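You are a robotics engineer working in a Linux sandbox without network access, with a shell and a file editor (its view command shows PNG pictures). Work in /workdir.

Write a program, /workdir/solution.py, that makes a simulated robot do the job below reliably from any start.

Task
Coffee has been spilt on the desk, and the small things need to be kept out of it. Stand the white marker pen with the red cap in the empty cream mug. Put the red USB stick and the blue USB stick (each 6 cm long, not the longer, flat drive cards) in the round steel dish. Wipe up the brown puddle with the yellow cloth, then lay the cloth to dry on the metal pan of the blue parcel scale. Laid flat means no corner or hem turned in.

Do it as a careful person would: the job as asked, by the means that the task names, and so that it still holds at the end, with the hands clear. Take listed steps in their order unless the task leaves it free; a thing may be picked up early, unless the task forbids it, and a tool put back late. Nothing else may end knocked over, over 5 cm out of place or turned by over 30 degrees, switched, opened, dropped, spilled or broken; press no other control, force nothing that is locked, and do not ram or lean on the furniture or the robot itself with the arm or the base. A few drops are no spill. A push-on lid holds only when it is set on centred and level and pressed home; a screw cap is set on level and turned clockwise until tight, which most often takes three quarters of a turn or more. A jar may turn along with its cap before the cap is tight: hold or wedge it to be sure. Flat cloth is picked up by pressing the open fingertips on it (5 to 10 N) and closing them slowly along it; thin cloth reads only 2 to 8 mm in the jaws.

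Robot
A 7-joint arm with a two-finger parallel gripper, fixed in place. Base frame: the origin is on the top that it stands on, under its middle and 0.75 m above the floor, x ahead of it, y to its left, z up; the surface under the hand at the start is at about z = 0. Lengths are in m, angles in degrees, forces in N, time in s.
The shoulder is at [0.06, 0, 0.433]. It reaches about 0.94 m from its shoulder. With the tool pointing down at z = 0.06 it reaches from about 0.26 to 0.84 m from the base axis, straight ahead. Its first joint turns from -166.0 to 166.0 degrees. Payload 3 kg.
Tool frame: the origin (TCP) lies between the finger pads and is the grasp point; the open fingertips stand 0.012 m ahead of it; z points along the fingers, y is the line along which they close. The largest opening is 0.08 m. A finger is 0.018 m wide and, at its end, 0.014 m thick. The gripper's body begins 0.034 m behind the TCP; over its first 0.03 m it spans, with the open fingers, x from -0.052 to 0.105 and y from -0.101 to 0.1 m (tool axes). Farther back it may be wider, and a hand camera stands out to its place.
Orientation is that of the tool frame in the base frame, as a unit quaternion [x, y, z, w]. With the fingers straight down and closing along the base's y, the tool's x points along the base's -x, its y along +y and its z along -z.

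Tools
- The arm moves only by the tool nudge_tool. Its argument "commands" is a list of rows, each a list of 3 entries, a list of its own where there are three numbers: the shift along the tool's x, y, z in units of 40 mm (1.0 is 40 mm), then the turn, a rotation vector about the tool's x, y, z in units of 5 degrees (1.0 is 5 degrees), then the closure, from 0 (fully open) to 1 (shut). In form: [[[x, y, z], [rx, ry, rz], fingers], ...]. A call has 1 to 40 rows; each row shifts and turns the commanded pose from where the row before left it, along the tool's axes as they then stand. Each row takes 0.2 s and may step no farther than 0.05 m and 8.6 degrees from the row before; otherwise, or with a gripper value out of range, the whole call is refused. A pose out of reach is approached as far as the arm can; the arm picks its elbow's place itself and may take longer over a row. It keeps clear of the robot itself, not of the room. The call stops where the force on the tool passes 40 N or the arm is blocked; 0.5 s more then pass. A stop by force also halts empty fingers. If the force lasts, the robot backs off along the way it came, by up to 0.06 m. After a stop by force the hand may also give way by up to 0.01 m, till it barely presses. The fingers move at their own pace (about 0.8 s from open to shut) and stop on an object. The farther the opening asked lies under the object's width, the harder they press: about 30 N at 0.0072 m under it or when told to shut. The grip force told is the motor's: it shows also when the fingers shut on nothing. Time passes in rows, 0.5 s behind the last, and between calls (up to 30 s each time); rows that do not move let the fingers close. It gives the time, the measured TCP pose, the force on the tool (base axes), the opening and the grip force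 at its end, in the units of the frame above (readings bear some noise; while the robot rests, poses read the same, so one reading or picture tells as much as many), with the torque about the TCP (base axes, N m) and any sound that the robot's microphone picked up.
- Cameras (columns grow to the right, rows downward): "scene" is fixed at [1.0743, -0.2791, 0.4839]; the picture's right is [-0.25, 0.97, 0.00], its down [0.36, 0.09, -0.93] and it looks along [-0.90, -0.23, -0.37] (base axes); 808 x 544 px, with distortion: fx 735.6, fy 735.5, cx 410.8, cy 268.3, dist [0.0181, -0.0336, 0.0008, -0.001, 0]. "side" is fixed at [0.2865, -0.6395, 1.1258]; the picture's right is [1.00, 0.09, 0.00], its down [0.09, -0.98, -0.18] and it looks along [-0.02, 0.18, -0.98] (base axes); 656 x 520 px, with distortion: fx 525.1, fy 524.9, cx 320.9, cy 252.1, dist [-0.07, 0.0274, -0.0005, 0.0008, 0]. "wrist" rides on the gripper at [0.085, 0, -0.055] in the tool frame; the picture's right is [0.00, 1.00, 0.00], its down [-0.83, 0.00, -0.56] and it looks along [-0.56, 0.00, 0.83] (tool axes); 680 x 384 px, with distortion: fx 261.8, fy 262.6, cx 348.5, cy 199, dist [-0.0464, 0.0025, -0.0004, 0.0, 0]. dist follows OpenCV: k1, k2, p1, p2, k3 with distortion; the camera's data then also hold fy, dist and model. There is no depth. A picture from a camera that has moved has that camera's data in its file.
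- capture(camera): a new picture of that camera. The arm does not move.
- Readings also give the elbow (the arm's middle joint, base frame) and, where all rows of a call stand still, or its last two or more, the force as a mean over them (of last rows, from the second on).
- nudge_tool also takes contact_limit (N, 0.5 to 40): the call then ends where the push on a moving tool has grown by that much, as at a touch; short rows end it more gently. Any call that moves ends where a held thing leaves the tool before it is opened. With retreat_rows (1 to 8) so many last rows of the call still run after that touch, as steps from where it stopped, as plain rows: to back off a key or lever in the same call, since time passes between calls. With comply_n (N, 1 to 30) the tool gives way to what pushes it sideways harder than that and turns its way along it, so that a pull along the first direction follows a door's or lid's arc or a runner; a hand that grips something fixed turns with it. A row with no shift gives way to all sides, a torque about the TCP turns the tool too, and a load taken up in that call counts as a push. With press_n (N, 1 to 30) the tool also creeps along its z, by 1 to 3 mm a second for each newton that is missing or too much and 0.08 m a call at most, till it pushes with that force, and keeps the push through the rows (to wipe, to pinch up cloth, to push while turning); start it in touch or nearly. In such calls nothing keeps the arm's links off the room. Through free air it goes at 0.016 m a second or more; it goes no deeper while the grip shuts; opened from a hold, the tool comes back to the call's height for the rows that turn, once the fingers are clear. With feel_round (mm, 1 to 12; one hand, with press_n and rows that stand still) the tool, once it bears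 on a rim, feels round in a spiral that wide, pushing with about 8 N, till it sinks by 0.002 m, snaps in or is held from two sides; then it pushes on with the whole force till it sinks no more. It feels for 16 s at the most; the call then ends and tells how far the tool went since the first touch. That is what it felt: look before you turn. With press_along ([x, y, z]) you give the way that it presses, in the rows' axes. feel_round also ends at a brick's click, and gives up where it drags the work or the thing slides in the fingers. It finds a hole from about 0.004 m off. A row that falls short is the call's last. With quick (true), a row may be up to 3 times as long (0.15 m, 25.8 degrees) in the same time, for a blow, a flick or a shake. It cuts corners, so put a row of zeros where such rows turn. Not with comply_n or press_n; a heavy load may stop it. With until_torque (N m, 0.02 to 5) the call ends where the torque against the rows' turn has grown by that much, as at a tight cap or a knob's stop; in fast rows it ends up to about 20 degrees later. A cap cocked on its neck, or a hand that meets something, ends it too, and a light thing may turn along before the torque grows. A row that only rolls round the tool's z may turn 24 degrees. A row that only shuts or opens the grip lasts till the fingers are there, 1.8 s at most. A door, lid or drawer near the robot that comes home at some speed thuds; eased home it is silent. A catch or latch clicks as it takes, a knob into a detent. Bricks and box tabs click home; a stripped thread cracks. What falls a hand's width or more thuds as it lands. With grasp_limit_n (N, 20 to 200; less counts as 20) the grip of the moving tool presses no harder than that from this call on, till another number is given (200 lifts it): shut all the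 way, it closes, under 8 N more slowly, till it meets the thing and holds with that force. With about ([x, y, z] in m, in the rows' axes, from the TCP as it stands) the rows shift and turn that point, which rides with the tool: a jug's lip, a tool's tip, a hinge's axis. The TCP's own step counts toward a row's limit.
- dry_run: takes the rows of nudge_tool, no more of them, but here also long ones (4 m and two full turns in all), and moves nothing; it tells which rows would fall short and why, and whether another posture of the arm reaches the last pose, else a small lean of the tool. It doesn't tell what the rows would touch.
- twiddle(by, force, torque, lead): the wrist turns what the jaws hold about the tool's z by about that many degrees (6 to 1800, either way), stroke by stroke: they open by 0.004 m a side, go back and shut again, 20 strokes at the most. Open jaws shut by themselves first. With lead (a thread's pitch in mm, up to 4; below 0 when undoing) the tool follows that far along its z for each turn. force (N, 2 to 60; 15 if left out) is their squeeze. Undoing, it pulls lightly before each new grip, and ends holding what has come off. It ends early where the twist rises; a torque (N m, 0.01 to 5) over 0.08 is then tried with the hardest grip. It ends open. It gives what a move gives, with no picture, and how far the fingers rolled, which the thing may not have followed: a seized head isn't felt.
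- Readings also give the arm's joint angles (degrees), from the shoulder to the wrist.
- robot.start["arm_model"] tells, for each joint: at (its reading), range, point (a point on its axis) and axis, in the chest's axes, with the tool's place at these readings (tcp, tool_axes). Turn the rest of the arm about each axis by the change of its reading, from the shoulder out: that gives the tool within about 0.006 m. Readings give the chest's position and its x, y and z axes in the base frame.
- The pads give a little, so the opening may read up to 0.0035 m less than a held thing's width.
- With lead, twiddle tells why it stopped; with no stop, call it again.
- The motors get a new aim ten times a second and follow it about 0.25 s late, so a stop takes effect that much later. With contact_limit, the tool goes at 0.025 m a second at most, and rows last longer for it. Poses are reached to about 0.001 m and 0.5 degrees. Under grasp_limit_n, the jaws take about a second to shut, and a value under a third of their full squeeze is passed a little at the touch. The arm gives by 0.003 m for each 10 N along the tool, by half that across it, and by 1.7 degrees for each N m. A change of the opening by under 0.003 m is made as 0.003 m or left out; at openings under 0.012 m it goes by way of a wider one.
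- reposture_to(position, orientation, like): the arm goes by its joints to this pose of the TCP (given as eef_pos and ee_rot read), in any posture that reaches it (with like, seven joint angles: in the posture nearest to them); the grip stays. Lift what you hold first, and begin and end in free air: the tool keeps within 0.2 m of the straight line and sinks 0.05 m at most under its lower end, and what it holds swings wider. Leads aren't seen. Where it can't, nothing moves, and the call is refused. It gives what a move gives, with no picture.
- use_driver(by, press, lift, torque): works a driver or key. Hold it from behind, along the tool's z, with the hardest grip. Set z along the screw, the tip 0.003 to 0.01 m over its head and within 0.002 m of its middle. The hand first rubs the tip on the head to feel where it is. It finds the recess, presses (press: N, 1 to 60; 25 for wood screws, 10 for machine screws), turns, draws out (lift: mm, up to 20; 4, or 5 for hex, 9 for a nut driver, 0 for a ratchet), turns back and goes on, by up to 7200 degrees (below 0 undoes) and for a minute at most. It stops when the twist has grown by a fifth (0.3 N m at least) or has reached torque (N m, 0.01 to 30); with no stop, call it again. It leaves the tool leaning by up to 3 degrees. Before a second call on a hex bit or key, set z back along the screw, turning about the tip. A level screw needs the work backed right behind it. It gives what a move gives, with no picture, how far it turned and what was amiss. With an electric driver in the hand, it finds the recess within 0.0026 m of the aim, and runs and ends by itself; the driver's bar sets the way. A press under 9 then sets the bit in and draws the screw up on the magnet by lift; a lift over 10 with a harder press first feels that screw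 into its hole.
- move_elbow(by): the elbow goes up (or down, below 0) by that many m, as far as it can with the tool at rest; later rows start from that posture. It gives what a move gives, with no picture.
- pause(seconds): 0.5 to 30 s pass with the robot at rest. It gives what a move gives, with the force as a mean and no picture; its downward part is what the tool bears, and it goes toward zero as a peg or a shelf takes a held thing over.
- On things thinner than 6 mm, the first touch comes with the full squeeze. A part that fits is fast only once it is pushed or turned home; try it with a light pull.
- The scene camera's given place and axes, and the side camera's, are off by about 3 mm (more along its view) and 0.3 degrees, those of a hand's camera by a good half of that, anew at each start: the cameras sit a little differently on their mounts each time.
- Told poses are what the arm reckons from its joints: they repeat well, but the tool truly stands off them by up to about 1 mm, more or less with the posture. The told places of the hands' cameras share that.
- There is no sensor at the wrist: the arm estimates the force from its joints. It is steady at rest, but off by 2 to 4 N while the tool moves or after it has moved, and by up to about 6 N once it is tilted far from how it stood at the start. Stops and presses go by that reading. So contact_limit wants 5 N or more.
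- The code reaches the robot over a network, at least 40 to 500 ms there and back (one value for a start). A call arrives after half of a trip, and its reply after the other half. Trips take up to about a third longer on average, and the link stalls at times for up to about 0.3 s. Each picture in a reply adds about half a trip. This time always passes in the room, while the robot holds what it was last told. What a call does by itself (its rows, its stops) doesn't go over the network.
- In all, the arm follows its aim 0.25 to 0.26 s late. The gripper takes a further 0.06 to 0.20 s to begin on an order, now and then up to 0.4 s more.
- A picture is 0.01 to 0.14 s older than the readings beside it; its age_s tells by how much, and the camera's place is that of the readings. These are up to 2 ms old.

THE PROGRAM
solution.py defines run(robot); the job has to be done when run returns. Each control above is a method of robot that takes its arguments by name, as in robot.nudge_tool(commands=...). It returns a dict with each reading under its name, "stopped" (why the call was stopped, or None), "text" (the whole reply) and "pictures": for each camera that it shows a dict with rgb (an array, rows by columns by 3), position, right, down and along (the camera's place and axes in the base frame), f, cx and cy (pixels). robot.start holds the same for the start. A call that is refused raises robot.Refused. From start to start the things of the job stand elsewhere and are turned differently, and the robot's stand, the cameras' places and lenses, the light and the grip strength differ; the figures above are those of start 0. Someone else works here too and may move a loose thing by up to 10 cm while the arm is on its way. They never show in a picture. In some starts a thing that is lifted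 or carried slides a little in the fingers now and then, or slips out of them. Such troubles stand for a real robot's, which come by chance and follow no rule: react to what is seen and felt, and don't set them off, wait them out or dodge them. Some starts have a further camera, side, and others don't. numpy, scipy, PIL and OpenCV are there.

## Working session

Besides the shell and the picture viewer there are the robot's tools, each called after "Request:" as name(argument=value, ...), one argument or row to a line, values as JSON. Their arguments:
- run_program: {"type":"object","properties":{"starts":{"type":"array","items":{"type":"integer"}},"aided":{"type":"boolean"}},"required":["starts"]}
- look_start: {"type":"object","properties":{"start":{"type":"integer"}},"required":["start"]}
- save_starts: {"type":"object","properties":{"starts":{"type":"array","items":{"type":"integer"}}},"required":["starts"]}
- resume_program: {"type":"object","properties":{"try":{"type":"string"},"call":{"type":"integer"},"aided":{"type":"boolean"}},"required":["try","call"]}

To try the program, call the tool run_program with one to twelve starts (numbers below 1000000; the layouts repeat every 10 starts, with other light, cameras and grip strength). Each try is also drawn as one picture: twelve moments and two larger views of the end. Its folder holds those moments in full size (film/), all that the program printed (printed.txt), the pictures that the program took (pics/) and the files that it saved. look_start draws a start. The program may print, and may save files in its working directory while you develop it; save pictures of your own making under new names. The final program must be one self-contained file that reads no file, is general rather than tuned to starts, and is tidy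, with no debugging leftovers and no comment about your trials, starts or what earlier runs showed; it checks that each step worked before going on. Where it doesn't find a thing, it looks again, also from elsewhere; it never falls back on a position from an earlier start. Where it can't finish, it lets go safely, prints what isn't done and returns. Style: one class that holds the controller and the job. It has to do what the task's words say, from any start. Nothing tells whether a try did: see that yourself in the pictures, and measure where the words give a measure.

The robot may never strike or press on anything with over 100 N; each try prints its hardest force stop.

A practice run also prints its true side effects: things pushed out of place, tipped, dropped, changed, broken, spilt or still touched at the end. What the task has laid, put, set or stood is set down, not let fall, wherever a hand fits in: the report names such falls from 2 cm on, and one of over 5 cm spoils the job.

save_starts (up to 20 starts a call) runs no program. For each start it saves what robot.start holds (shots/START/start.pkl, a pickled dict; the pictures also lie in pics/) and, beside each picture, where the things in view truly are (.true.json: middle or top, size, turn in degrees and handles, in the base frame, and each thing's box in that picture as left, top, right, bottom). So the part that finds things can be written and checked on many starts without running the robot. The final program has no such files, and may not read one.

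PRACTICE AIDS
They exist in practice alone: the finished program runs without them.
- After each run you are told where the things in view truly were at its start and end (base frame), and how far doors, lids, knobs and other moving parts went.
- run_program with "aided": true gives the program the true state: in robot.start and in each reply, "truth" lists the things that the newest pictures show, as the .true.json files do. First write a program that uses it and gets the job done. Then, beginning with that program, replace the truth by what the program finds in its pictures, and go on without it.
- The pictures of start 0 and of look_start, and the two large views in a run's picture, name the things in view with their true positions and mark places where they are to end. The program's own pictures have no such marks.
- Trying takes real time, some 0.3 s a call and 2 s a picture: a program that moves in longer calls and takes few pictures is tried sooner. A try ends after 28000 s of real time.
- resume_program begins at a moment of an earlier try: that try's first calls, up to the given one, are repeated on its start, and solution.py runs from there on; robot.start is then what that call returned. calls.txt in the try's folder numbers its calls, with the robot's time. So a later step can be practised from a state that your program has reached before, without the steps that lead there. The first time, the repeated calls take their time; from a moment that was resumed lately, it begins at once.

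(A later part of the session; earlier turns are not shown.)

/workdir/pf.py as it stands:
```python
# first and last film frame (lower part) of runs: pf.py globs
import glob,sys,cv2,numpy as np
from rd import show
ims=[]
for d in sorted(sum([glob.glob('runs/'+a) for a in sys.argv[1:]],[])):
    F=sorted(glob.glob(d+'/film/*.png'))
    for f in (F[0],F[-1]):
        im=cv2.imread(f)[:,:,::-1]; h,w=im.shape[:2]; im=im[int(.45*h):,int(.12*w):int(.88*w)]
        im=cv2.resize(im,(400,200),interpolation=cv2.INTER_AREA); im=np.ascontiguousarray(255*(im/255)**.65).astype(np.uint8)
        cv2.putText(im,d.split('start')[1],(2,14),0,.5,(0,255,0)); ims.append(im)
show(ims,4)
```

Request:
run_program(
  starts=[314150,271821,161802,141423,173204,223605,244946,264577,577218,693149],
)

```text
start 314150: the program ran to its end; ended at 440 s after 291 calls; force stops 0; side effects: none; picture: runs/026_start314150/film.png
truly, at the start (base frame, m): marker pen middle [0.156, -0.171, 0.009], turned -15.0 degrees; mug top [0.262, -0.445, 0.007], turned -135.0 degrees; usb stick middle [0.235, -0.576, 0.005], turned -125.0 degrees; dish top [0.156, -0.367, 0.014], turned -138.0 degrees; usb stick middle [0.115, -0.699, 0.005], turned -168.0 degrees; yellow microfibre cloth middle [0.456, -0.46, 0.003], its own corners [[0.57, -0.452, 0.003], [0.451, -0.35, 0.006], [0.346, -0.467, 0.003], [0.465, -0.569, 0.005]], 100% lying open; parcel scale pan top [0.317, -0.687, 0.032], turned 135.0 degrees; mug middle [0.249, -0.458, 0.048], turned -135.0 degrees; steel parts dish middle [0.156, -0.367, 0.021], turned -138.0 degrees; scale tare key middle [0.346, -0.57, 0.024], slid to -0.0 (shut 0.0, open 0.002)
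truly, at the end (base frame, m): marker pen middle [0.249, -0.433, 0.073], turned 140.0 degrees; mug top [0.262, -0.445, 0.007], turned -135.0 degrees; usb stick middle [0.135, -0.376, 0.019], turned -90.0 degrees; dish top [0.156, -0.367, 0.014], turned -138.0 degrees; usb stick middle [0.176, -0.365, 0.019], turned -75.0 degrees; yellow microfibre cloth middle [0.313, -0.69, 0.035], its own corners [[0.313, -0.577, 0.035], [0.203, -0.689, 0.037], [0.314, -0.799, 0.035], [0.423, -0.685, 0.036]], 100% lying open; parcel scale pan top [0.317, -0.687, 0.032], turned 135.0 degrees; scale pan middle [0.316, -0.688, 0.03], slid to -0.0 (shut 0.0, open 0.004); parcel scale middle [0.332, -0.672, 0.011], turned 135.0 degrees; scale tare key middle [0.346, -0.57, 0.024], slid to -0.0 (shut 0.0, open 0.002); mug middle [0.249, -0.458, 0.048], turned -135.0 degrees; bud pot lid middle [0.202, -0.937, 0.081], turned 135.0 degrees; cotton bud middle [0.212, -0.923, 0.04], turned -38.0 degrees; cotton bud middle [0.199, -0.92, 0.04], turned 7.0 degrees; cotton bud middle [0.219, -0.935, 0.04], turned -83.0 degrees; cotton bud middle [0.188, -0.926, 0.04], turned 52.0 degrees
truly, parts that move: scale tare key slides from 0 (shut) to 2 (open) mm: -0 at the start, -0 to -0 on the way, -0 at the end; scale pan slides from 0 (shut) to 4 (open) mm: -0 at the start, -0 to 0.5 on the way, -0 at the end; spray head slides from 0 (shut) to 5 (open) mm: 0 at the start, 0 to 0 on the way, 0 at the end
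The job is done.

start 271821: the program ran to its end; ended at 384 s after 266 calls; force stops 0; side effects: none; picture: runs/026_start271821/film.png
truly, at the start (base frame, m): marker pen middle [0.274, 0.112, 0.009], turned 3.0 degrees; mug top [0.542, -0.151, 0.007], turned 165.0 degrees; usb stick middle [0.499, -0.253, 0.005], turned 152.0 degrees; dish top [0.37, -0.21, 0.014], turned 180.0 degrees; usb stick middle [0.552, -0.404, 0.005], turned 13.0 degrees; yellow microfibre cloth middle [0.648, -0.004, 0.003], its own corners [[0.723, 0.083, 0.003], [0.566, 0.071, 0.006], [0.575, -0.086, 0.003], [0.732, -0.074, 0.005]], 100% lying open; parcel scale pan top [0.71, -0.262, 0.032], turned 180.0 degrees; paste pot lid middle [0.22, -0.36, 0.023], turned 180.0 degrees; thermal paste pot middle [0.22, -0.36, 0.012], turned 180.0 degrees; rescue disc middle [0.22, -0.47, 0.063], turned 180.0 degrees; spare memory module middle [0.19, -0.205, 0.002], turned 161.0 degrees; test key middle [0.02, -0.323, 0.036], slid to -0.0 (shut 0.0, open 0.002); memory tester middle [0.05, -0.35, 0.02], turned 180.0 degrees; paste spreader middle [0.07, -0.225, 0.004], turned 164.0 degrees; returned memory module middle [0.255, -0.185, 0.002], turned -166.0 degrees; backup disc middle [0.22, -0.498, 0.063], turned 180.0 degrees
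truly, at the end (base frame, m): marker pen middle [0.552, -0.137, 0.073], turned 61.0 degrees; mug top [0.542, -0.151, 0.007], turned 165.0 degrees; usb stick middle [0.391, -0.215, 0.019], turned 76.0 degrees; dish top [0.37, -0.21, 0.014], turned 180.0 degrees; usb stick middle [0.352, -0.197, 0.019], turned 45.0 degrees; yellow microfibre cloth middle [0.709, -0.263, 0.035], its own corners [[0.631, -0.182, 0.035], [0.629, -0.338, 0.037], [0.785, -0.34, 0.035], [0.784, -0.183, 0.036]], 100% lying open; parcel scale pan top [0.71, -0.262, 0.032], turned 180.0 degrees; scale pan middle [0.71, -0.263, 0.03], slid to -0.0 (shut 0.0, open 0.004); parcel scale middle [0.71, -0.24, 0.011], turned 180.0 degrees; scale tare key middle [0.648, -0.158, 0.024], slid to -0.0 (shut 0.0, open 0.002); mug middle [0.525, -0.147, 0.048], turned 165.0 degrees; bud pot lid middle [0.805, -0.52, 0.081], turned 180.0 degrees; cotton bud middle [0.803, -0.503, 0.04], turned 7.0 degrees; cotton bud middle [0.791, -0.51, 0.04], turned 52.0 degrees; cotton bud middle [0.816, -0.507, 0.04], turned -38.0 degrees; cotton bud middle [0.788, -0.522, 0.04], turned 97.0 degrees
truly, parts that move: test key slides from 0 (shut) to 2 (open) mm: -0 at the start, -0 to -0 on the way, -0 at the end; scale tare key slides from 0 (shut) to 2 (open) mm: -0 at the start, -0 to -0 on the way, -0 at the end; scale pan slides from 0 (shut) to 4 (open) mm: -0 at the start, -0 to 0.5 on the way, -0 at the end; spray head slides from 0 (shut) to 5 (open) mm: 0 at the start, 0 to 0 on the way, 0 at the end
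The job is done.

start 161802: the program ran to its end; ended at 358 s after 296 calls; force stops 0; side effects: none; picture: runs/026_start161802/film.png
truly, at the start (base frame, m): marker pen middle [0.25, 0.299, 0.009], turned -33.0 degrees; mug top [0.41, 0.226, 0.007], turned -45.0 degrees; usb stick middle [0.27, 0.157, 0.005], turned -156.0 degrees; dish top [0.375, 0.078, 0.014], turned -135.0 degrees; usb stick middle [0.556, 0.009, 0.005], turned -2.0 degrees; yellow microfibre cloth middle [0.425, 0.42, 0.003], its own corners [[0.417, 0.535, 0.003], [0.314, 0.415, 0.006], [0.431, 0.311, 0.003], [0.534, 0.43, 0.005]], 100% lying open; parcel scale pan top [0.652, 0.282, 0.032], turned -135.0 degrees; mug middle [0.423, 0.214, 0.048], turned -45.0 degrees; spray head middle [0.658, -0.064, 0.124], slid to 0.0 (shut 0.0, open 0.005); steel parts dish middle [0.375, 0.078, 0.021], turned -135.0 degrees; spare heat sink middle [0.474, -0.049, 0.016], turned -135.0 degrees; scale tare key middle [0.535, 0.311, 0.024], slid to -0.0 (shut 0.0, open 0.002); screen cleaner middle [0.658, -0.064, 0.056], turned -135.0 degrees; scale pan middle [0.652, 0.281, 0.03], slid to -0.0 (shut 0.0, open 0.004); returned memory module middle [0.276, 0.014, 0.002], turned -121.0 degrees; parcel scale middle [0.636, 0.297, 0.011], turned -135.0 degrees
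truly, at the end (base frame, m): marker pen middle [0.402, 0.209, 0.073], turned 59.0 degrees; mug top [0.41, 0.226, 0.007], turned -45.0 degrees; usb stick middle [0.381, 0.054, 0.019], turned -150.0 degrees; dish top [0.375, 0.078, 0.014], turned -135.0 degrees; usb stick middle [0.364, 0.097, 0.019], turned 46.0 degrees; yellow microfibre cloth middle [0.65, 0.281, 0.035], its own corners [[0.536, 0.281, 0.035], [0.648, 0.171, 0.037], [0.758, 0.282, 0.035], [0.645, 0.39, 0.037]], 100% lying open; parcel scale pan top [0.652, 0.282, 0.032], turned -135.0 degrees; scale pan middle [0.652, 0.281, 0.03], slid to -0.0 (shut 0.0, open 0.004); parcel scale middle [0.636, 0.297, 0.011], turned -135.0 degrees; scale tare key middle [0.535, 0.311, 0.024], slid to -0.0 (shut 0.0, open 0.002); mug middle [0.423, 0.214, 0.048], turned -45.0 degrees; bud pot lid middle [0.902, 0.166, 0.081], turned -135.0 degrees; cotton bud middle [0.888, 0.177, 0.04], turned 52.0 degrees; cotton bud middle [0.884, 0.164, 0.04], turned 97.0 degrees; cotton bud middle [0.9, 0.184, 0.04], turned 7.0 degrees; cotton bud middle [0.891, 0.153, 0.04], turned 142.0 degrees
truly, parts that move: spray head slides from 0 (shut) to 5 (open) mm: 0 at the start, 0 to 0 on the way, 0 at the end; scale tare key slides from 0 (shut) to 2 (open) mm: -0 at the start, -0 to -0 on the way, -0 at the end; scale pan slides from 0 (shut) to 4 (open) mm: -0 at the start, -0 to 0.4 on the way, -0 at the end; top pedestal drawer slides from 0 (shut) to 455 (open) mm: 0 at the start, 0 to 0 on the way, 0 at the end
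Trouble: the blue stick slipped out of the fingers.
The job is done.

start 141423: the program ran to its end; ended at 326 s after 277 calls; force stops 0; side effects: none; picture: runs/026_start141423/film.png
truly, at the start (base frame, m): marker pen middle [0.198, 0.267, 0.009], turned -111.0 degrees; mug top [0.389, 0.211, 0.007], turned -146.0 degrees; usb stick middle [0.595, 0.236, 0.005], turned 157.0 degrees; dish top [0.484, 0.091, 0.014], turned 45.0 degrees; usb stick middle [0.657, 0.12, 0.005], turned -89.0 degrees; yellow microfibre cloth middle [0.496, 0.42, 0.003], its own corners [[0.488, 0.535, 0.003], [0.385, 0.415, 0.006], [0.502, 0.311, 0.003], [0.605, 0.43, 0.005]], 100% lying open; parcel scale pan top [0.723, 0.282, 0.032], turned -135.0 degrees; steel parts dish middle [0.484, 0.091, 0.021], turned 45.0 degrees; mug middle [0.374, 0.201, 0.048], turned -146.0 degrees; spare heat sink middle [0.544, -0.049, 0.016], turned -135.0 degrees; returned memory module middle [0.346, 0.014, 0.002], turned -121.0 degrees; spray head middle [0.728, -0.063, 0.124], slid to 0.0 (shut 0.0, open 0.005); paste pot lid middle [0.446, -0.134, 0.023], turned -135.0 degrees; thermal paste pot middle [0.446, -0.134, 0.012], turned -135.0 degrees; spare memory module middle [0.315, -0.046, 0.002], turned -154.0 degrees; scale tare key middle [0.605, 0.311, 0.024], slid to -0.0 (shut 0.0, open 0.002)
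truly, at the end (base frame, m): marker pen middle [0.382, 0.195, 0.072], turned 71.0 degrees; mug top [0.389, 0.211, 0.007], turned -146.0 degrees; usb stick middle [0.51, 0.091, 0.019], turned 75.0 degrees; dish top [0.484, 0.091, 0.014], turned 45.0 degrees; usb stick middle [0.462, 0.085, 0.019], turned -75.0 degrees; yellow microfibre cloth middle [0.722, 0.282, 0.035], its own corners [[0.609, 0.285, 0.035], [0.717, 0.172, 0.037], [0.83, 0.28, 0.035], [0.72, 0.391, 0.036]], 100% lying open; parcel scale pan top [0.723, 0.282, 0.032], turned -135.0 degrees; scale pan middle [0.723, 0.281, 0.03], slid to -0.0 (shut 0.0, open 0.004); parcel scale middle [0.707, 0.297, 0.011], turned -135.0 degrees; scale tare key middle [0.605, 0.311, 0.024], slid to -0.0 (shut 0.0, open 0.002); bud pot lid middle [0.972, 0.166, 0.081], turned -135.0 degrees; cotton bud middle [0.959, 0.177, 0.04], turned 52.0 degrees; cotton bud middle [0.955, 0.164, 0.04], turned 97.0 degrees; cotton bud middle [0.97, 0.184, 0.04], turned 7.0 degrees; cotton bud middle [0.962, 0.153, 0.04], turned 142.0 degrees; cotton bud middle [0.983, 0.18, 0.04], turned -38.0 degrees
truly, parts that move: spray head slides from 0 (shut) to 5 (open) mm: 0 at the start, 0 to 0 on the way, 0 at the end; scale tare key slides from 0 (shut) to 2 (open) mm: -0 at the start, -0 to -0 on the way, -0 at the end; scale pan slides from 0 (shut) to 4 (open) mm: -0 at the start, -0 to 0.4 on the way, -0 at the end; top pedestal drawer slides from 0 (shut) to 455 (open) mm: 0 at the start, 0 to 0 on the way, 0 at the end
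The job is done.

start 173204: the program ran to its end; ended at 425 s after 342 calls; force stops 0; side effects: none; picture: runs/026_start173204/film.png
truly, at the start (base frame, m): marker pen middle [0.264, 0.051, 0.009], turned 5.0 degrees; mug top [0.48, 0.089, 0.007], turned 157.0 degrees; usb stick middle [0.492, -0.216, 0.005], turned -140.0 degrees; dish top [0.37, -0.21, 0.014], turned 180.0 degrees; usb stick middle [0.725, -0.416, 0.005], turned -104.0 degrees; yellow microfibre cloth middle [0.648, -0.004, 0.003], its own corners [[0.723, 0.083, 0.003], [0.566, 0.071, 0.006], [0.575, -0.086, 0.003], [0.732, -0.074, 0.005]], 100% lying open; parcel scale pan top [0.71, -0.262, 0.032], turned 180.0 degrees; mug middle [0.464, 0.096, 0.048], turned 157.0 degrees; steel parts dish middle [0.37, -0.21, 0.021], turned 180.0 degrees; scale tare key middle [0.648, -0.158, 0.024], slid to -0.0 (shut 0.0, open 0.002); returned memory module middle [0.255, -0.185, 0.002], turned -166.0 degrees
truly, at the end (base frame, m): marker pen middle [0.47, 0.081, 0.07], turned 20.0 degrees; mug top [0.48, 0.089, 0.007], turned 157.0 degrees; usb stick middle [0.39, -0.228, 0.019], turned -105.0 degrees; dish top [0.37, -0.21, 0.014], turned 180.0 degrees; usb stick middle [0.346, -0.21, 0.019], turned -135.0 degrees; yellow microfibre cloth middle [0.707, -0.264, 0.035], its own corners [[0.628, -0.182, 0.035], [0.627, -0.339, 0.037], [0.783, -0.341, 0.035], [0.783, -0.184, 0.036]], 100% lying open; parcel scale pan top [0.71, -0.262, 0.032], turned 180.0 degrees; scale pan middle [0.71, -0.263, 0.03], slid to -0.0 (shut 0.0, open 0.004); parcel scale middle [0.71, -0.24, 0.011], turned 180.0 degrees; scale tare key middle [0.648, -0.158, 0.024], slid to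 -0.0 (shut 0.0, open 0.002); bud pot lid middle [0.805, -0.52, 0.081], turned 180.0 degrees; cotton bud middle [0.803, -0.503, 0.04], turned 7.0 degrees; cotton bud middle [0.791, -0.51, 0.04], turned 52.0 degrees; cotton bud middle [0.816, -0.507, 0.04], turned -38.0 degrees; cotton bud middle [0.788, -0.522, 0.04], turned 97.0 degrees; cotton bud middle [0.822, -0.518, 0.04], turned -83.0 degrees
truly, parts that move: scale tare key slides from 0 (shut) to 2 (open) mm: -0 at the start, -0 to -0 on the way, -0 at the end; scale pan slides from 0 (shut) to 4 (open) mm: -0 at the start, -0 to 0.5 on the way, -0 at the end; spray head slides from 0 (shut) to 5 (open) mm: 0 at the start, 0 to 0 on the way, 0 at the end
Trouble: the arm fell short of its goal.
The job is done.

start 223605: the program ran to its end; ended at 352 s after 278 calls; force stops 0; side effects: none; picture: runs/026_start223605/film.png
truly, at the start (base frame, m): marker pen middle [0.266, 0.177, 0.009], turned -171.0 degrees; mug top [0.514, 0.121, 0.007], turned -45.0 degrees; usb stick middle [0.366, 0.156, 0.005], turned -141.0 degrees; dish top [0.41, 0.042, 0.014], turned -135.0 degrees; usb stick middle [0.724, -0.006, 0.005], turned -111.0 degrees; yellow microfibre cloth middle [0.46, 0.385, 0.003], its own corners [[0.452, 0.499, 0.003], [0.35, 0.38, 0.006], [0.467, 0.275, 0.003], [0.569, 0.395, 0.005]], 100% lying open; parcel scale pan top [0.687, 0.246, 0.032], turned -135.0 degrees; paste pot lid middle [0.41, -0.17, 0.023], turned -135.0 degrees; rescue disc middle [0.488, -0.247, 0.063], turned -135.0 degrees; thermal paste pot middle [0.41, -0.17, 0.012], turned -135.0 degrees; spare heat sink middle [0.509, -0.085, 0.016], turned -135.0 degrees; steel parts dish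 middle [0.41, 0.042, 0.021], turned -135.0 degrees; backup disc middle [0.507, -0.267, 0.063], turned -135.0 degrees; returned memory module middle [0.311, -0.021, 0.002], turned -121.0 degrees; spare memory module middle [0.279, -0.081, 0.002], turned -154.0 degrees; drivers disc middle [0.527, -0.287, 0.063], turned -135.0 degrees
truly, at the end (base frame, m): marker pen middle [0.501, 0.109, 0.073], turned 39.0 degrees; mug top [0.514, 0.121, 0.007], turned -45.0 degrees; usb stick middle [0.41, 0.017, 0.019], turned -150.0 degrees; dish top [0.41, 0.042, 0.014], turned -135.0 degrees; usb stick middle [0.405, 0.061, 0.019], turned 0.0 degrees; yellow microfibre cloth middle [0.687, 0.245, 0.035], its own corners [[0.574, 0.246, 0.035], [0.684, 0.134, 0.037], [0.795, 0.244, 0.035], [0.684, 0.354, 0.036]], 100% lying open; parcel scale pan top [0.687, 0.246, 0.032], turned -135.0 degrees; scale pan middle [0.688, 0.246, 0.03], slid to -0.0 (shut 0.0, open 0.004); parcel scale middle [0.672, 0.262, 0.011], turned -135.0 degrees; scale tare key middle [0.57, 0.276, 0.024], slid to -0.0 (shut 0.0, open 0.002); mug middle [0.527, 0.108, 0.048], turned -45.0 degrees; bud pot lid middle [0.937, 0.131, 0.081], turned -135.0 degrees; cotton bud middle [0.923, 0.141, 0.04], turned 52.0 degrees; cotton bud middle [0.92, 0.129, 0.04], turned 97.0 degrees; cotton bud middle [0.935, 0.148, 0.04], turned 7.0 degrees; cotton bud middle [0.926, 0.117, 0.04], turned 142.0 degrees
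truly, parts that move: scale tare key slides from 0 (shut) to 2 (open) mm: -0 at the start, -0 to -0 on the way, -0 at the end; scale pan slides from 0 (shut) to 4 (open) mm: -0 at the start, -0 to 0.5 on the way, -0 at the end; spray head slides from 0 (shut) to 5 (open) mm: 0 at the start, 0 to 0 on the way, 0 at the end; top pedestal drawer slides from 0 (shut) to 455 (open) mm: 0 at the start, 0 to 0 on the way, 0 at the end
The job is done.

start 244946: the program ran to its end; ended at 407 s after 277 calls; force stops 0; side effects: none; picture: runs/026_start244946/film.png
truly, at the start (base frame, m): marker pen middle [0.209, 0.242, 0.009], turned 84.0 degrees; mug top [0.41, 0.226, 0.007], turned -45.0 degrees; usb stick middle [0.51, 0.131, 0.005], turned -87.0 degrees; dish top [0.375, 0.078, 0.014], turned -135.0 degrees; usb stick middle [0.716, 0.067, 0.005], turned 4.0 degrees; yellow microfibre cloth middle [0.425, 0.42, 0.003], its own corners [[0.417, 0.535, 0.003], [0.314, 0.415, 0.006], [0.431, 0.311, 0.003], [0.534, 0.43, 0.005]], 100% lying open; parcel scale pan top [0.652, 0.282, 0.032], turned -135.0 degrees; mug middle [0.423, 0.214, 0.048], turned -45.0 degrees; scale tare key middle [0.535, 0.311, 0.024], slid to -0.0 (shut 0.0, open 0.002); steel parts dish middle [0.375, 0.078, 0.021], turned -135.0 degrees; returned memory module middle [0.276, 0.014, 0.002], turned -121.0 degrees
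truly, at the end (base frame, m): marker pen middle [0.404, 0.211, 0.073], turned -110.0 degrees; mug top [0.41, 0.226, 0.007], turned -45.0 degrees; usb stick middle [0.395, 0.062, 0.019], turned -106.0 degrees; dish top [0.375, 0.078, 0.014], turned -135.0 degrees; usb stick middle [0.362, 0.1, 0.019], turned 45.0 degrees; yellow microfibre cloth middle [0.651, 0.278, 0.035], its own corners [[0.538, 0.28, 0.035], [0.647, 0.168, 0.037], [0.76, 0.276, 0.035], [0.648, 0.387, 0.037]], 100% lying open; parcel scale pan top [0.652, 0.282, 0.032], turned -135.0 degrees; scale pan middle [0.652, 0.281, 0.03], slid to -0.0 (shut 0.0, open 0.004); parcel scale middle [0.636, 0.297, 0.011], turned -135.0 degrees; scale tare key middle [0.535, 0.311, 0.024], slid to -0.0 (shut 0.0, open 0.002); mug middle [0.423, 0.214, 0.048], turned -45.0 degrees; bud pot lid middle [0.902, 0.166, 0.081], turned -135.0 degrees; cotton bud middle [0.888, 0.177, 0.04], turned 52.0 degrees; cotton bud middle [0.884, 0.164, 0.04], turned 97.0 degrees; cotton bud middle [0.9, 0.184, 0.04], turned 7.0 degrees; cotton bud middle [0.891, 0.153, 0.04], turned 142.0 degrees
truly, parts that move: scale tare key slides from 0 (shut) to 2 (open) mm: -0 at the start, -0 to -0 on the way, -0 at the end; scale pan slides from 0 (shut) to 4 (open) mm: -0 at the start, -0 to 0.4 on the way, -0 at the end; spray head slides from 0 (shut) to 5 (open) mm: 0 at the start, 0 to 0 on the way, 0 at the end; top pedestal drawer slides from 0 (shut) to 455 (open) mm: 0 at the start, 0 to 0 on the way, 0 at the end
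The job is done.

start 264577: the program ran to its end; ended at 659 s after 449 calls; force stops 0; side effects: none; picture: runs/026_start264577/film.png
truly, at the start (base frame, m): marker pen middle [0.309, 0.302, 0.009], turned 129.0 degrees; mug top [0.467, 0.171, 0.007], turned -40.0 degrees; usb stick middle [0.56, 0.075, 0.005], turned 28.0 degrees; dish top [0.332, 0.106, 0.014], turned 134.0 degrees; usb stick middle [0.792, -0.032, 0.005], turned -98.0 degrees; yellow microfibre cloth middle [0.46, 0.385, 0.003], its own corners [[0.452, 0.499, 0.003], [0.35, 0.38, 0.006], [0.467, 0.276, 0.003], [0.569, 0.395, 0.005]], 100% lying open; parcel scale pan top [0.687, 0.246, 0.032], turned -135.0 degrees; mug middle [0.481, 0.159, 0.048], turned -40.0 degrees; scale tare key middle [0.57, 0.276, 0.024], slid to -0.0 (shut 0.0, open 0.002); scale pan middle [0.688, 0.246, 0.03], slid to -0.0 (shut 0.0, open 0.004); parcel scale middle [0.672, 0.262, 0.011], turned -135.0 degrees; steel parts dish middle [0.332, 0.106, 0.021], turned 134.0 degrees; returned memory module middle [0.311, -0.021, 0.002], turned -121.0 degrees
truly, at the end (base frame, m): marker pen middle [0.452, 0.161, 0.073], turned -142.0 degrees; mug top [0.467, 0.17, 0.007], turned -40.0 degrees; usb stick middle [0.338, 0.131, 0.019], turned 0.0 degrees; dish top [0.332, 0.106, 0.014], turned 134.0 degrees; usb stick middle [0.324, 0.083, 0.019], turned 180.0 degrees; yellow microfibre cloth middle [0.685, 0.246, 0.035], its own corners [[0.572, 0.25, 0.035], [0.679, 0.136, 0.038], [0.793, 0.242, 0.035], [0.684, 0.355, 0.036]], 100% lying open; parcel scale pan top [0.687, 0.246, 0.032], turned -135.0 degrees; scale pan middle [0.688, 0.246, 0.03], slid to -0.0 (shut 0.0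, open 0.004); parcel scale middle [0.672, 0.262, 0.011], turned -135.0 degrees; scale tare key middle [0.57, 0.276, 0.024], slid to -0.0 (shut 0.0, open 0.002); mug middle [0.481, 0.159, 0.048], turned -40.0 degrees; bud pot lid middle [0.937, 0.131, 0.081], turned -135.0 degrees; cotton bud middle [0.923, 0.142, 0.04], turned 52.0 degrees; cotton bud middle [0.92, 0.129, 0.04], turned 97.0 degrees; cotton bud middle [0.935, 0.148, 0.04], turned 7.0 degrees; cotton bud middle [0.926, 0.117, 0.04], turned 142.0 degrees
truly, parts that move: scale tare key slides from 0 (shut) to 2 (open) mm: -0 at the start, -0 to -0 on the way, -0 at the end; scale pan slides from 0 (shut) to 4 (open) mm: -0 at the start, -0 to 0.7 on the way, -0 at the end; spray head slides from 0 (shut) to 5 (open) mm: 0 at the start, 0 to 0 on the way, 0 at the end; top pedestal drawer slides from 0 (shut) to 455 (open) mm: 0 at the start, 0 to 0 on the way, 0 at the end
Trouble: the cloth does not lie flat on the pan.
The job is done.

start 577218: the program ran to its end; ended at 430 s after 292 calls; force stops 0; side effects: none; picture: runs/026_start577218/film.png
truly, at the start (base frame, m): marker pen middle [0.259, -0.093, 0.009], turned -93.0 degrees; mug top [0.45, -0.18, 0.007], turned -90.0 degrees; usb stick middle [0.513, -0.3, 0.005], turned 27.0 degrees; dish top [0.32, -0.26, 0.014], turned 180.0 degrees; usb stick middle [0.559, -0.541, 0.005], turned 47.0 degrees; yellow microfibre cloth middle [0.598, -0.054, 0.003], its own corners [[0.673, 0.033, 0.003], [0.516, 0.021, 0.006], [0.525, -0.136, 0.003], [0.682, -0.124, 0.005]], 100% lying open; parcel scale pan top [0.66, -0.312, 0.032], turned 180.0 degrees; mug middle [0.45, -0.198, 0.048], turned -90.0 degrees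; steel parts dish middle [0.32, -0.26, 0.021], turned 180.0 degrees; scale tare key middle [0.598, -0.208, 0.024], slid to -0.0 (shut 0.0, open 0.002); spray head middle [0.42, -0.56, 0.124], slid to 0.0 (shut 0.0, open 0.005); scale pan middle [0.66, -0.313, 0.03], slid to -0.0 (shut 0.0, open 0.004); spare heat sink middle [0.3, -0.42, 0.016], turned 180.0 degrees; parcel scale middle [0.66, -0.29, 0.011], turned 180.0 degrees; screen cleaner middle [0.42, -0.56, 0.056], turned 180.0 degrees; returned memory module middle [0.205, -0.235, 0.002], turned -166.0 degrees
truly, at the end (base frame, m): marker pen middle [0.448, -0.179, 0.075], turned 174.0 degrees; mug top [0.45, -0.18, 0.007], turned -90.0 degrees; usb stick middle [0.31, -0.283, 0.019], turned -30.0 degrees; dish top [0.32, -0.26, 0.014], turned 180.0 degrees; usb stick middle [0.323, -0.239, 0.019], turned 0.0 degrees; yellow microfibre cloth middle [0.662, -0.315, 0.035], its own corners [[0.582, -0.235, 0.035], [0.582, -0.392, 0.037], [0.739, -0.391, 0.035], [0.735, -0.235, 0.037]], 100% lying open; parcel scale pan top [0.66, -0.312, 0.032], turned 180.0 degrees; scale pan middle [0.66, -0.313, 0.03], slid to -0.0 (shut 0.0, open 0.004); parcel scale middle [0.66, -0.29, 0.011], turned 180.0 degrees; scale tare key middle [0.598, -0.208, 0.024], slid to -0.0 (shut 0.0, open 0.002); bud pot lid middle [0.755, -0.57, 0.081], turned 180.0 degrees; mug middle [0.45, -0.198, 0.048], turned -90.0 degrees; cotton bud middle [0.753, -0.553, 0.04], turned 7.0 degrees; cotton bud middle [0.741, -0.56, 0.04], turned 52.0 degrees; cotton bud middle [0.766, -0.557, 0.04], turned -38.0 degrees; cotton bud middle [0.738, -0.572, 0.04], turned 97.0 degrees
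truly, parts that move: scale tare key slides from 0 (shut) to 2 (open) mm: -0 at the start, -0 to -0 on the way, -0 at the end; spray head slides from 0 (shut) to 5 (open) mm: 0 at the start, 0 to 0 on the way, 0 at the end; scale pan slides from 0 (shut) to 4 (open) mm: -0 at the start, -0 to 0.6 on the way, -0 at the end
The job is done.

start 693149: the program ran to its end; ended at 383 s after 270 calls; force stops 0; side effects: none; picture: runs/026_start693149/film.png
truly, at the start (base frame, m): marker pen middle [0.344, -0.023, 0.009], turned 107.0 degrees; mug top [0.514, -0.239, 0.007], turned -171.0 degrees; usb stick middle [0.443, -0.386, 0.005], turned 46.0 degrees; dish top [0.32, -0.26, 0.014], turned 180.0 degrees; usb stick middle [0.545, -0.577, 0.005], turned -69.0 degrees; yellow microfibre cloth middle [0.598, -0.054, 0.003], its own corners [[0.673, 0.033, 0.003], [0.516, 0.021, 0.006], [0.525, -0.136, 0.003], [0.682, -0.124, 0.005]], 100% lying open; parcel scale pan top [0.66, -0.312, 0.032], turned 180.0 degrees; paste pot lid middle [0.17, -0.41, 0.023], turned 180.0 degrees; rescue disc middle [0.17, -0.52, 0.063], turned 180.0 degrees; thermal paste pot middle [0.17, -0.41, 0.012], turned 180.0 degrees; spare heat sink middle [0.3, -0.42, 0.016], turned 180.0 degrees; steel parts dish middle [0.32, -0.26, 0.021], turned 180.0 degrees; backup disc middle [0.17, -0.548, 0.063], turned 180.0 degrees; returned memory module middle [0.205, -0.235, 0.002], turned -166.0 degrees; spare memory module middle [0.14, -0.255, 0.002], turned 161.0 degrees; drivers disc middle [0.17, -0.576, 0.063], turned 180.0 degrees
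truly, at the end (base frame, m): marker pen middle [0.497, -0.243, 0.072], turned -1.0 degrees; mug top [0.514, -0.239, 0.007], turned -171.0 degrees; usb stick middle [0.343, -0.258, 0.019], turned 76.0 degrees; dish top [0.32, -0.26, 0.014], turned 180.0 degrees; usb stick middle [0.305, -0.251, 0.019], turned -135.0 degrees; yellow microfibre cloth middle [0.658, -0.311, 0.035], its own corners [[0.581, -0.229, 0.035], [0.577, -0.385, 0.037], [0.733, -0.39, 0.035], [0.735, -0.233, 0.036]], 100% lying open; parcel scale pan top [0.66, -0.312, 0.032], turned 180.0 degrees; scale pan middle [0.66, -0.313, 0.03], slid to -0.0 (shut 0.0, open 0.004); parcel scale middle [0.66, -0.29, 0.011], turned 180.0 degrees; scale tare key middle [0.598, -0.208, 0.024], slid to -0.0 (shut 0.0, open 0.002); mug middle [0.496, -0.242, 0.048], turned -171.0 degrees; bud pot lid middle [0.755, -0.57, 0.081], turned 180.0 degrees; cotton bud middle [0.753, -0.553, 0.04], turned 7.0 degrees; cotton bud middle [0.741, -0.56, 0.04], turned 52.0 degrees; cotton bud middle [0.766, -0.557, 0.04], turned -38.0 degrees; cotton bud middle [0.738, -0.572, 0.04], turned 97.0 degrees
truly, parts that move: scale tare key slides from 0 (shut) to 2 (open) mm: -0 at the start, -0 to -0 on the way, -0 at the end; scale pan slides from 0 (shut) to 4 (open) mm: -0 at the start, -0 to 0.5 on the way, -0 at the end; spray head slides from 0 (shut) to 5 (open) mm: 0 at the start, 0 to 0 on the way, 0 at the end; top pedestal drawer slides from 0 (shut) to 455 (open) mm: 0 at the start, 0 to 0 on the way, 0 at the end
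The job is done.
```

```bash
cd /workdir; python3 pf.py '026_*'; cmp solution.py sol_v2.py && cmp solution.py runs/026_start173204/solution.py && echo same; grep -nE "open\(|truth|pickle|debug|TODO|start [0-9]|trial" solution.py; grep -n "print(" solution.py; cut -c1-110 runs/026_start173204/calls.txt | grep -v capture | sed -n 28,85p
```

```text
same
1828:                print(f"Trouble: {trouble}.")
1841:                print(f"Trouble in letting go: {trouble}.")
1853:        print("Not done: " + "; ".join(undone) + "." if undone else "The job is done.")
51 42.8 s nudge_tool
53 44.2 s dry_run
54 50.1 s nudge_tool
55 52.3 s nudge_tool
57 55.8 s nudge_tool
58 57.0 s nudge_tool
59 58.7 s nudge_tool
60 58.8 s dry_run
61 61.8 s nudge_tool
62 64.1 s nudge_tool
63 64.9 s nudge_tool
64 65.7 s nudge_tool
65 66.5 s nudge_tool
66 69.8 s nudge_tool
67 72.2 s nudge_tool
68 74.0 s nudge_tool
69 75.9 s nudge_tool
70 77.7 s nudge_tool
71 82.3 s reposture_to
72 82.5 s dry_run
73 83.9 s nudge_tool
75 84.9 s nudge_tool
77 86.1 s nudge_tool
79 87.3 s dry_run
80 88.3 s nudge_tool
82 89.5 s nudge_tool
84 90.7 s nudge_tool
86 91.9 s dry_run
87 93.3 s nudge_tool
89 94.4 s nudge_tool
91 95.6 s nudge_tool
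93 97.2 s dry_run
94 103.0 s nudge_tool
95 105.2 s nudge_tool
97 108.8 s nudge_tool
98 110.0 s nudge_tool
99 111.6 s nudge_tool
100 111.8 s dry_run
101 113.5 s nudge_tool
102 114.6 s nudge_tool
103 115.6 s nudge_tool
104 120.0 s nudge_tool
105 122.4 s nudge_tool
106 124.0 s nudge_tool
107 125.7 s nudge_tool
108 125.8 s dry_run
109 132.0 s nudge_tool
111 133.1 s nudge_tool
113 134.2 s nudge_tool
115 135.7 s dry_run
116 142.3 s nudge_tool
117 144.5 s nudge_tool
119 147.7 s nudge_tool
120 149.0 s nudge_tool
121 150.6 s nudge_tool
122 150.8 s dry_run
123 155.1 s nudge_tool
125 155.6 s dry_run
```

View /workdir/v/a.png

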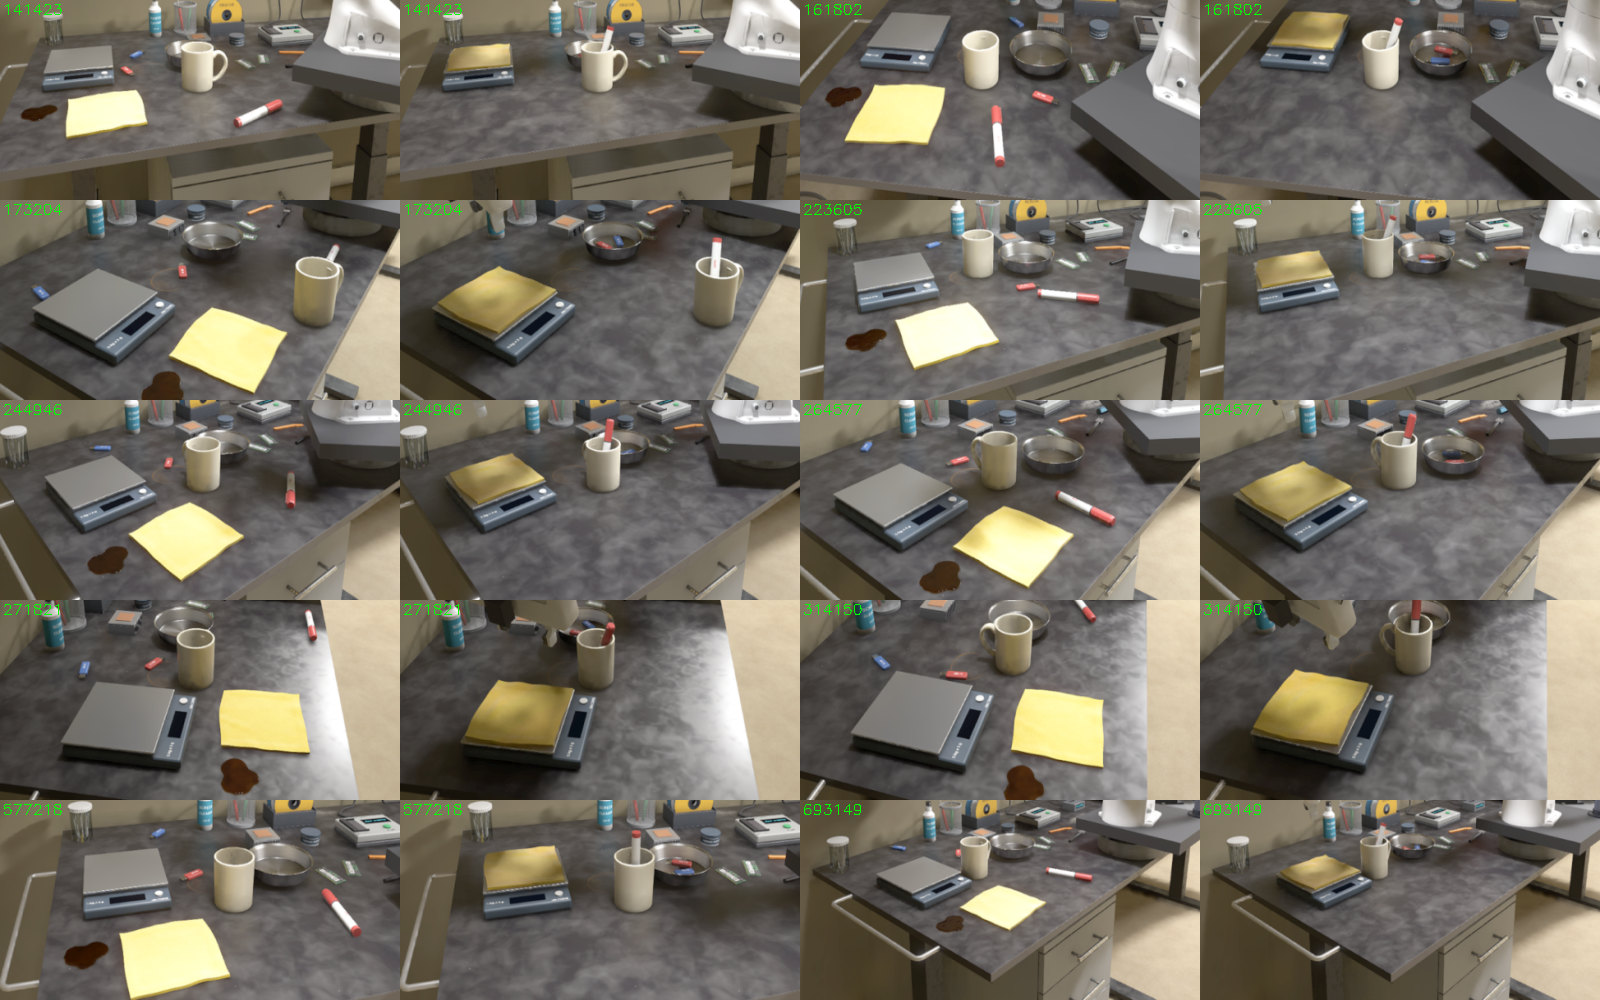

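View /workdir/runs/026_start173204/film.png

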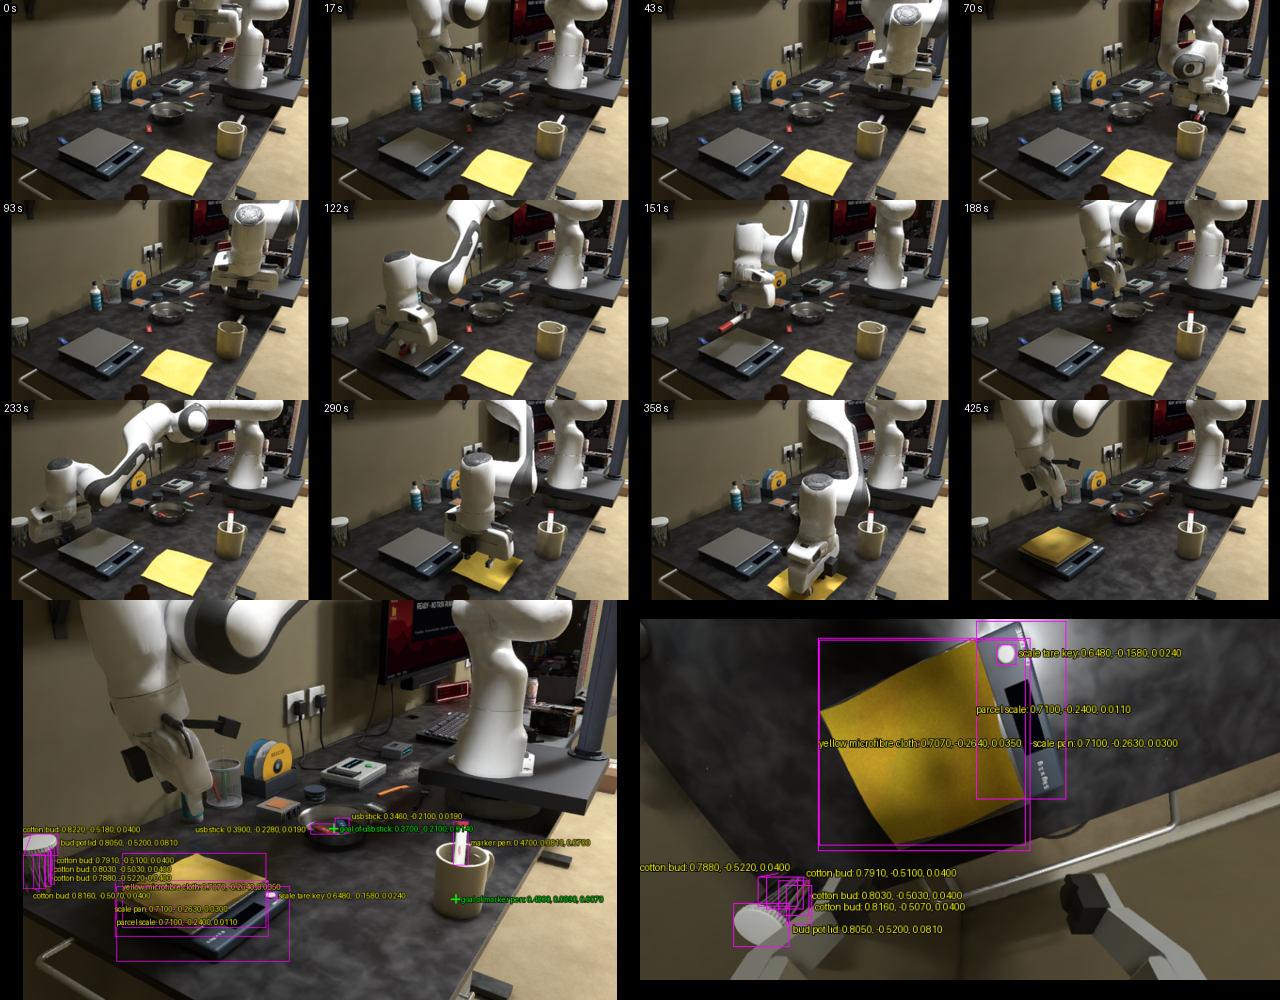

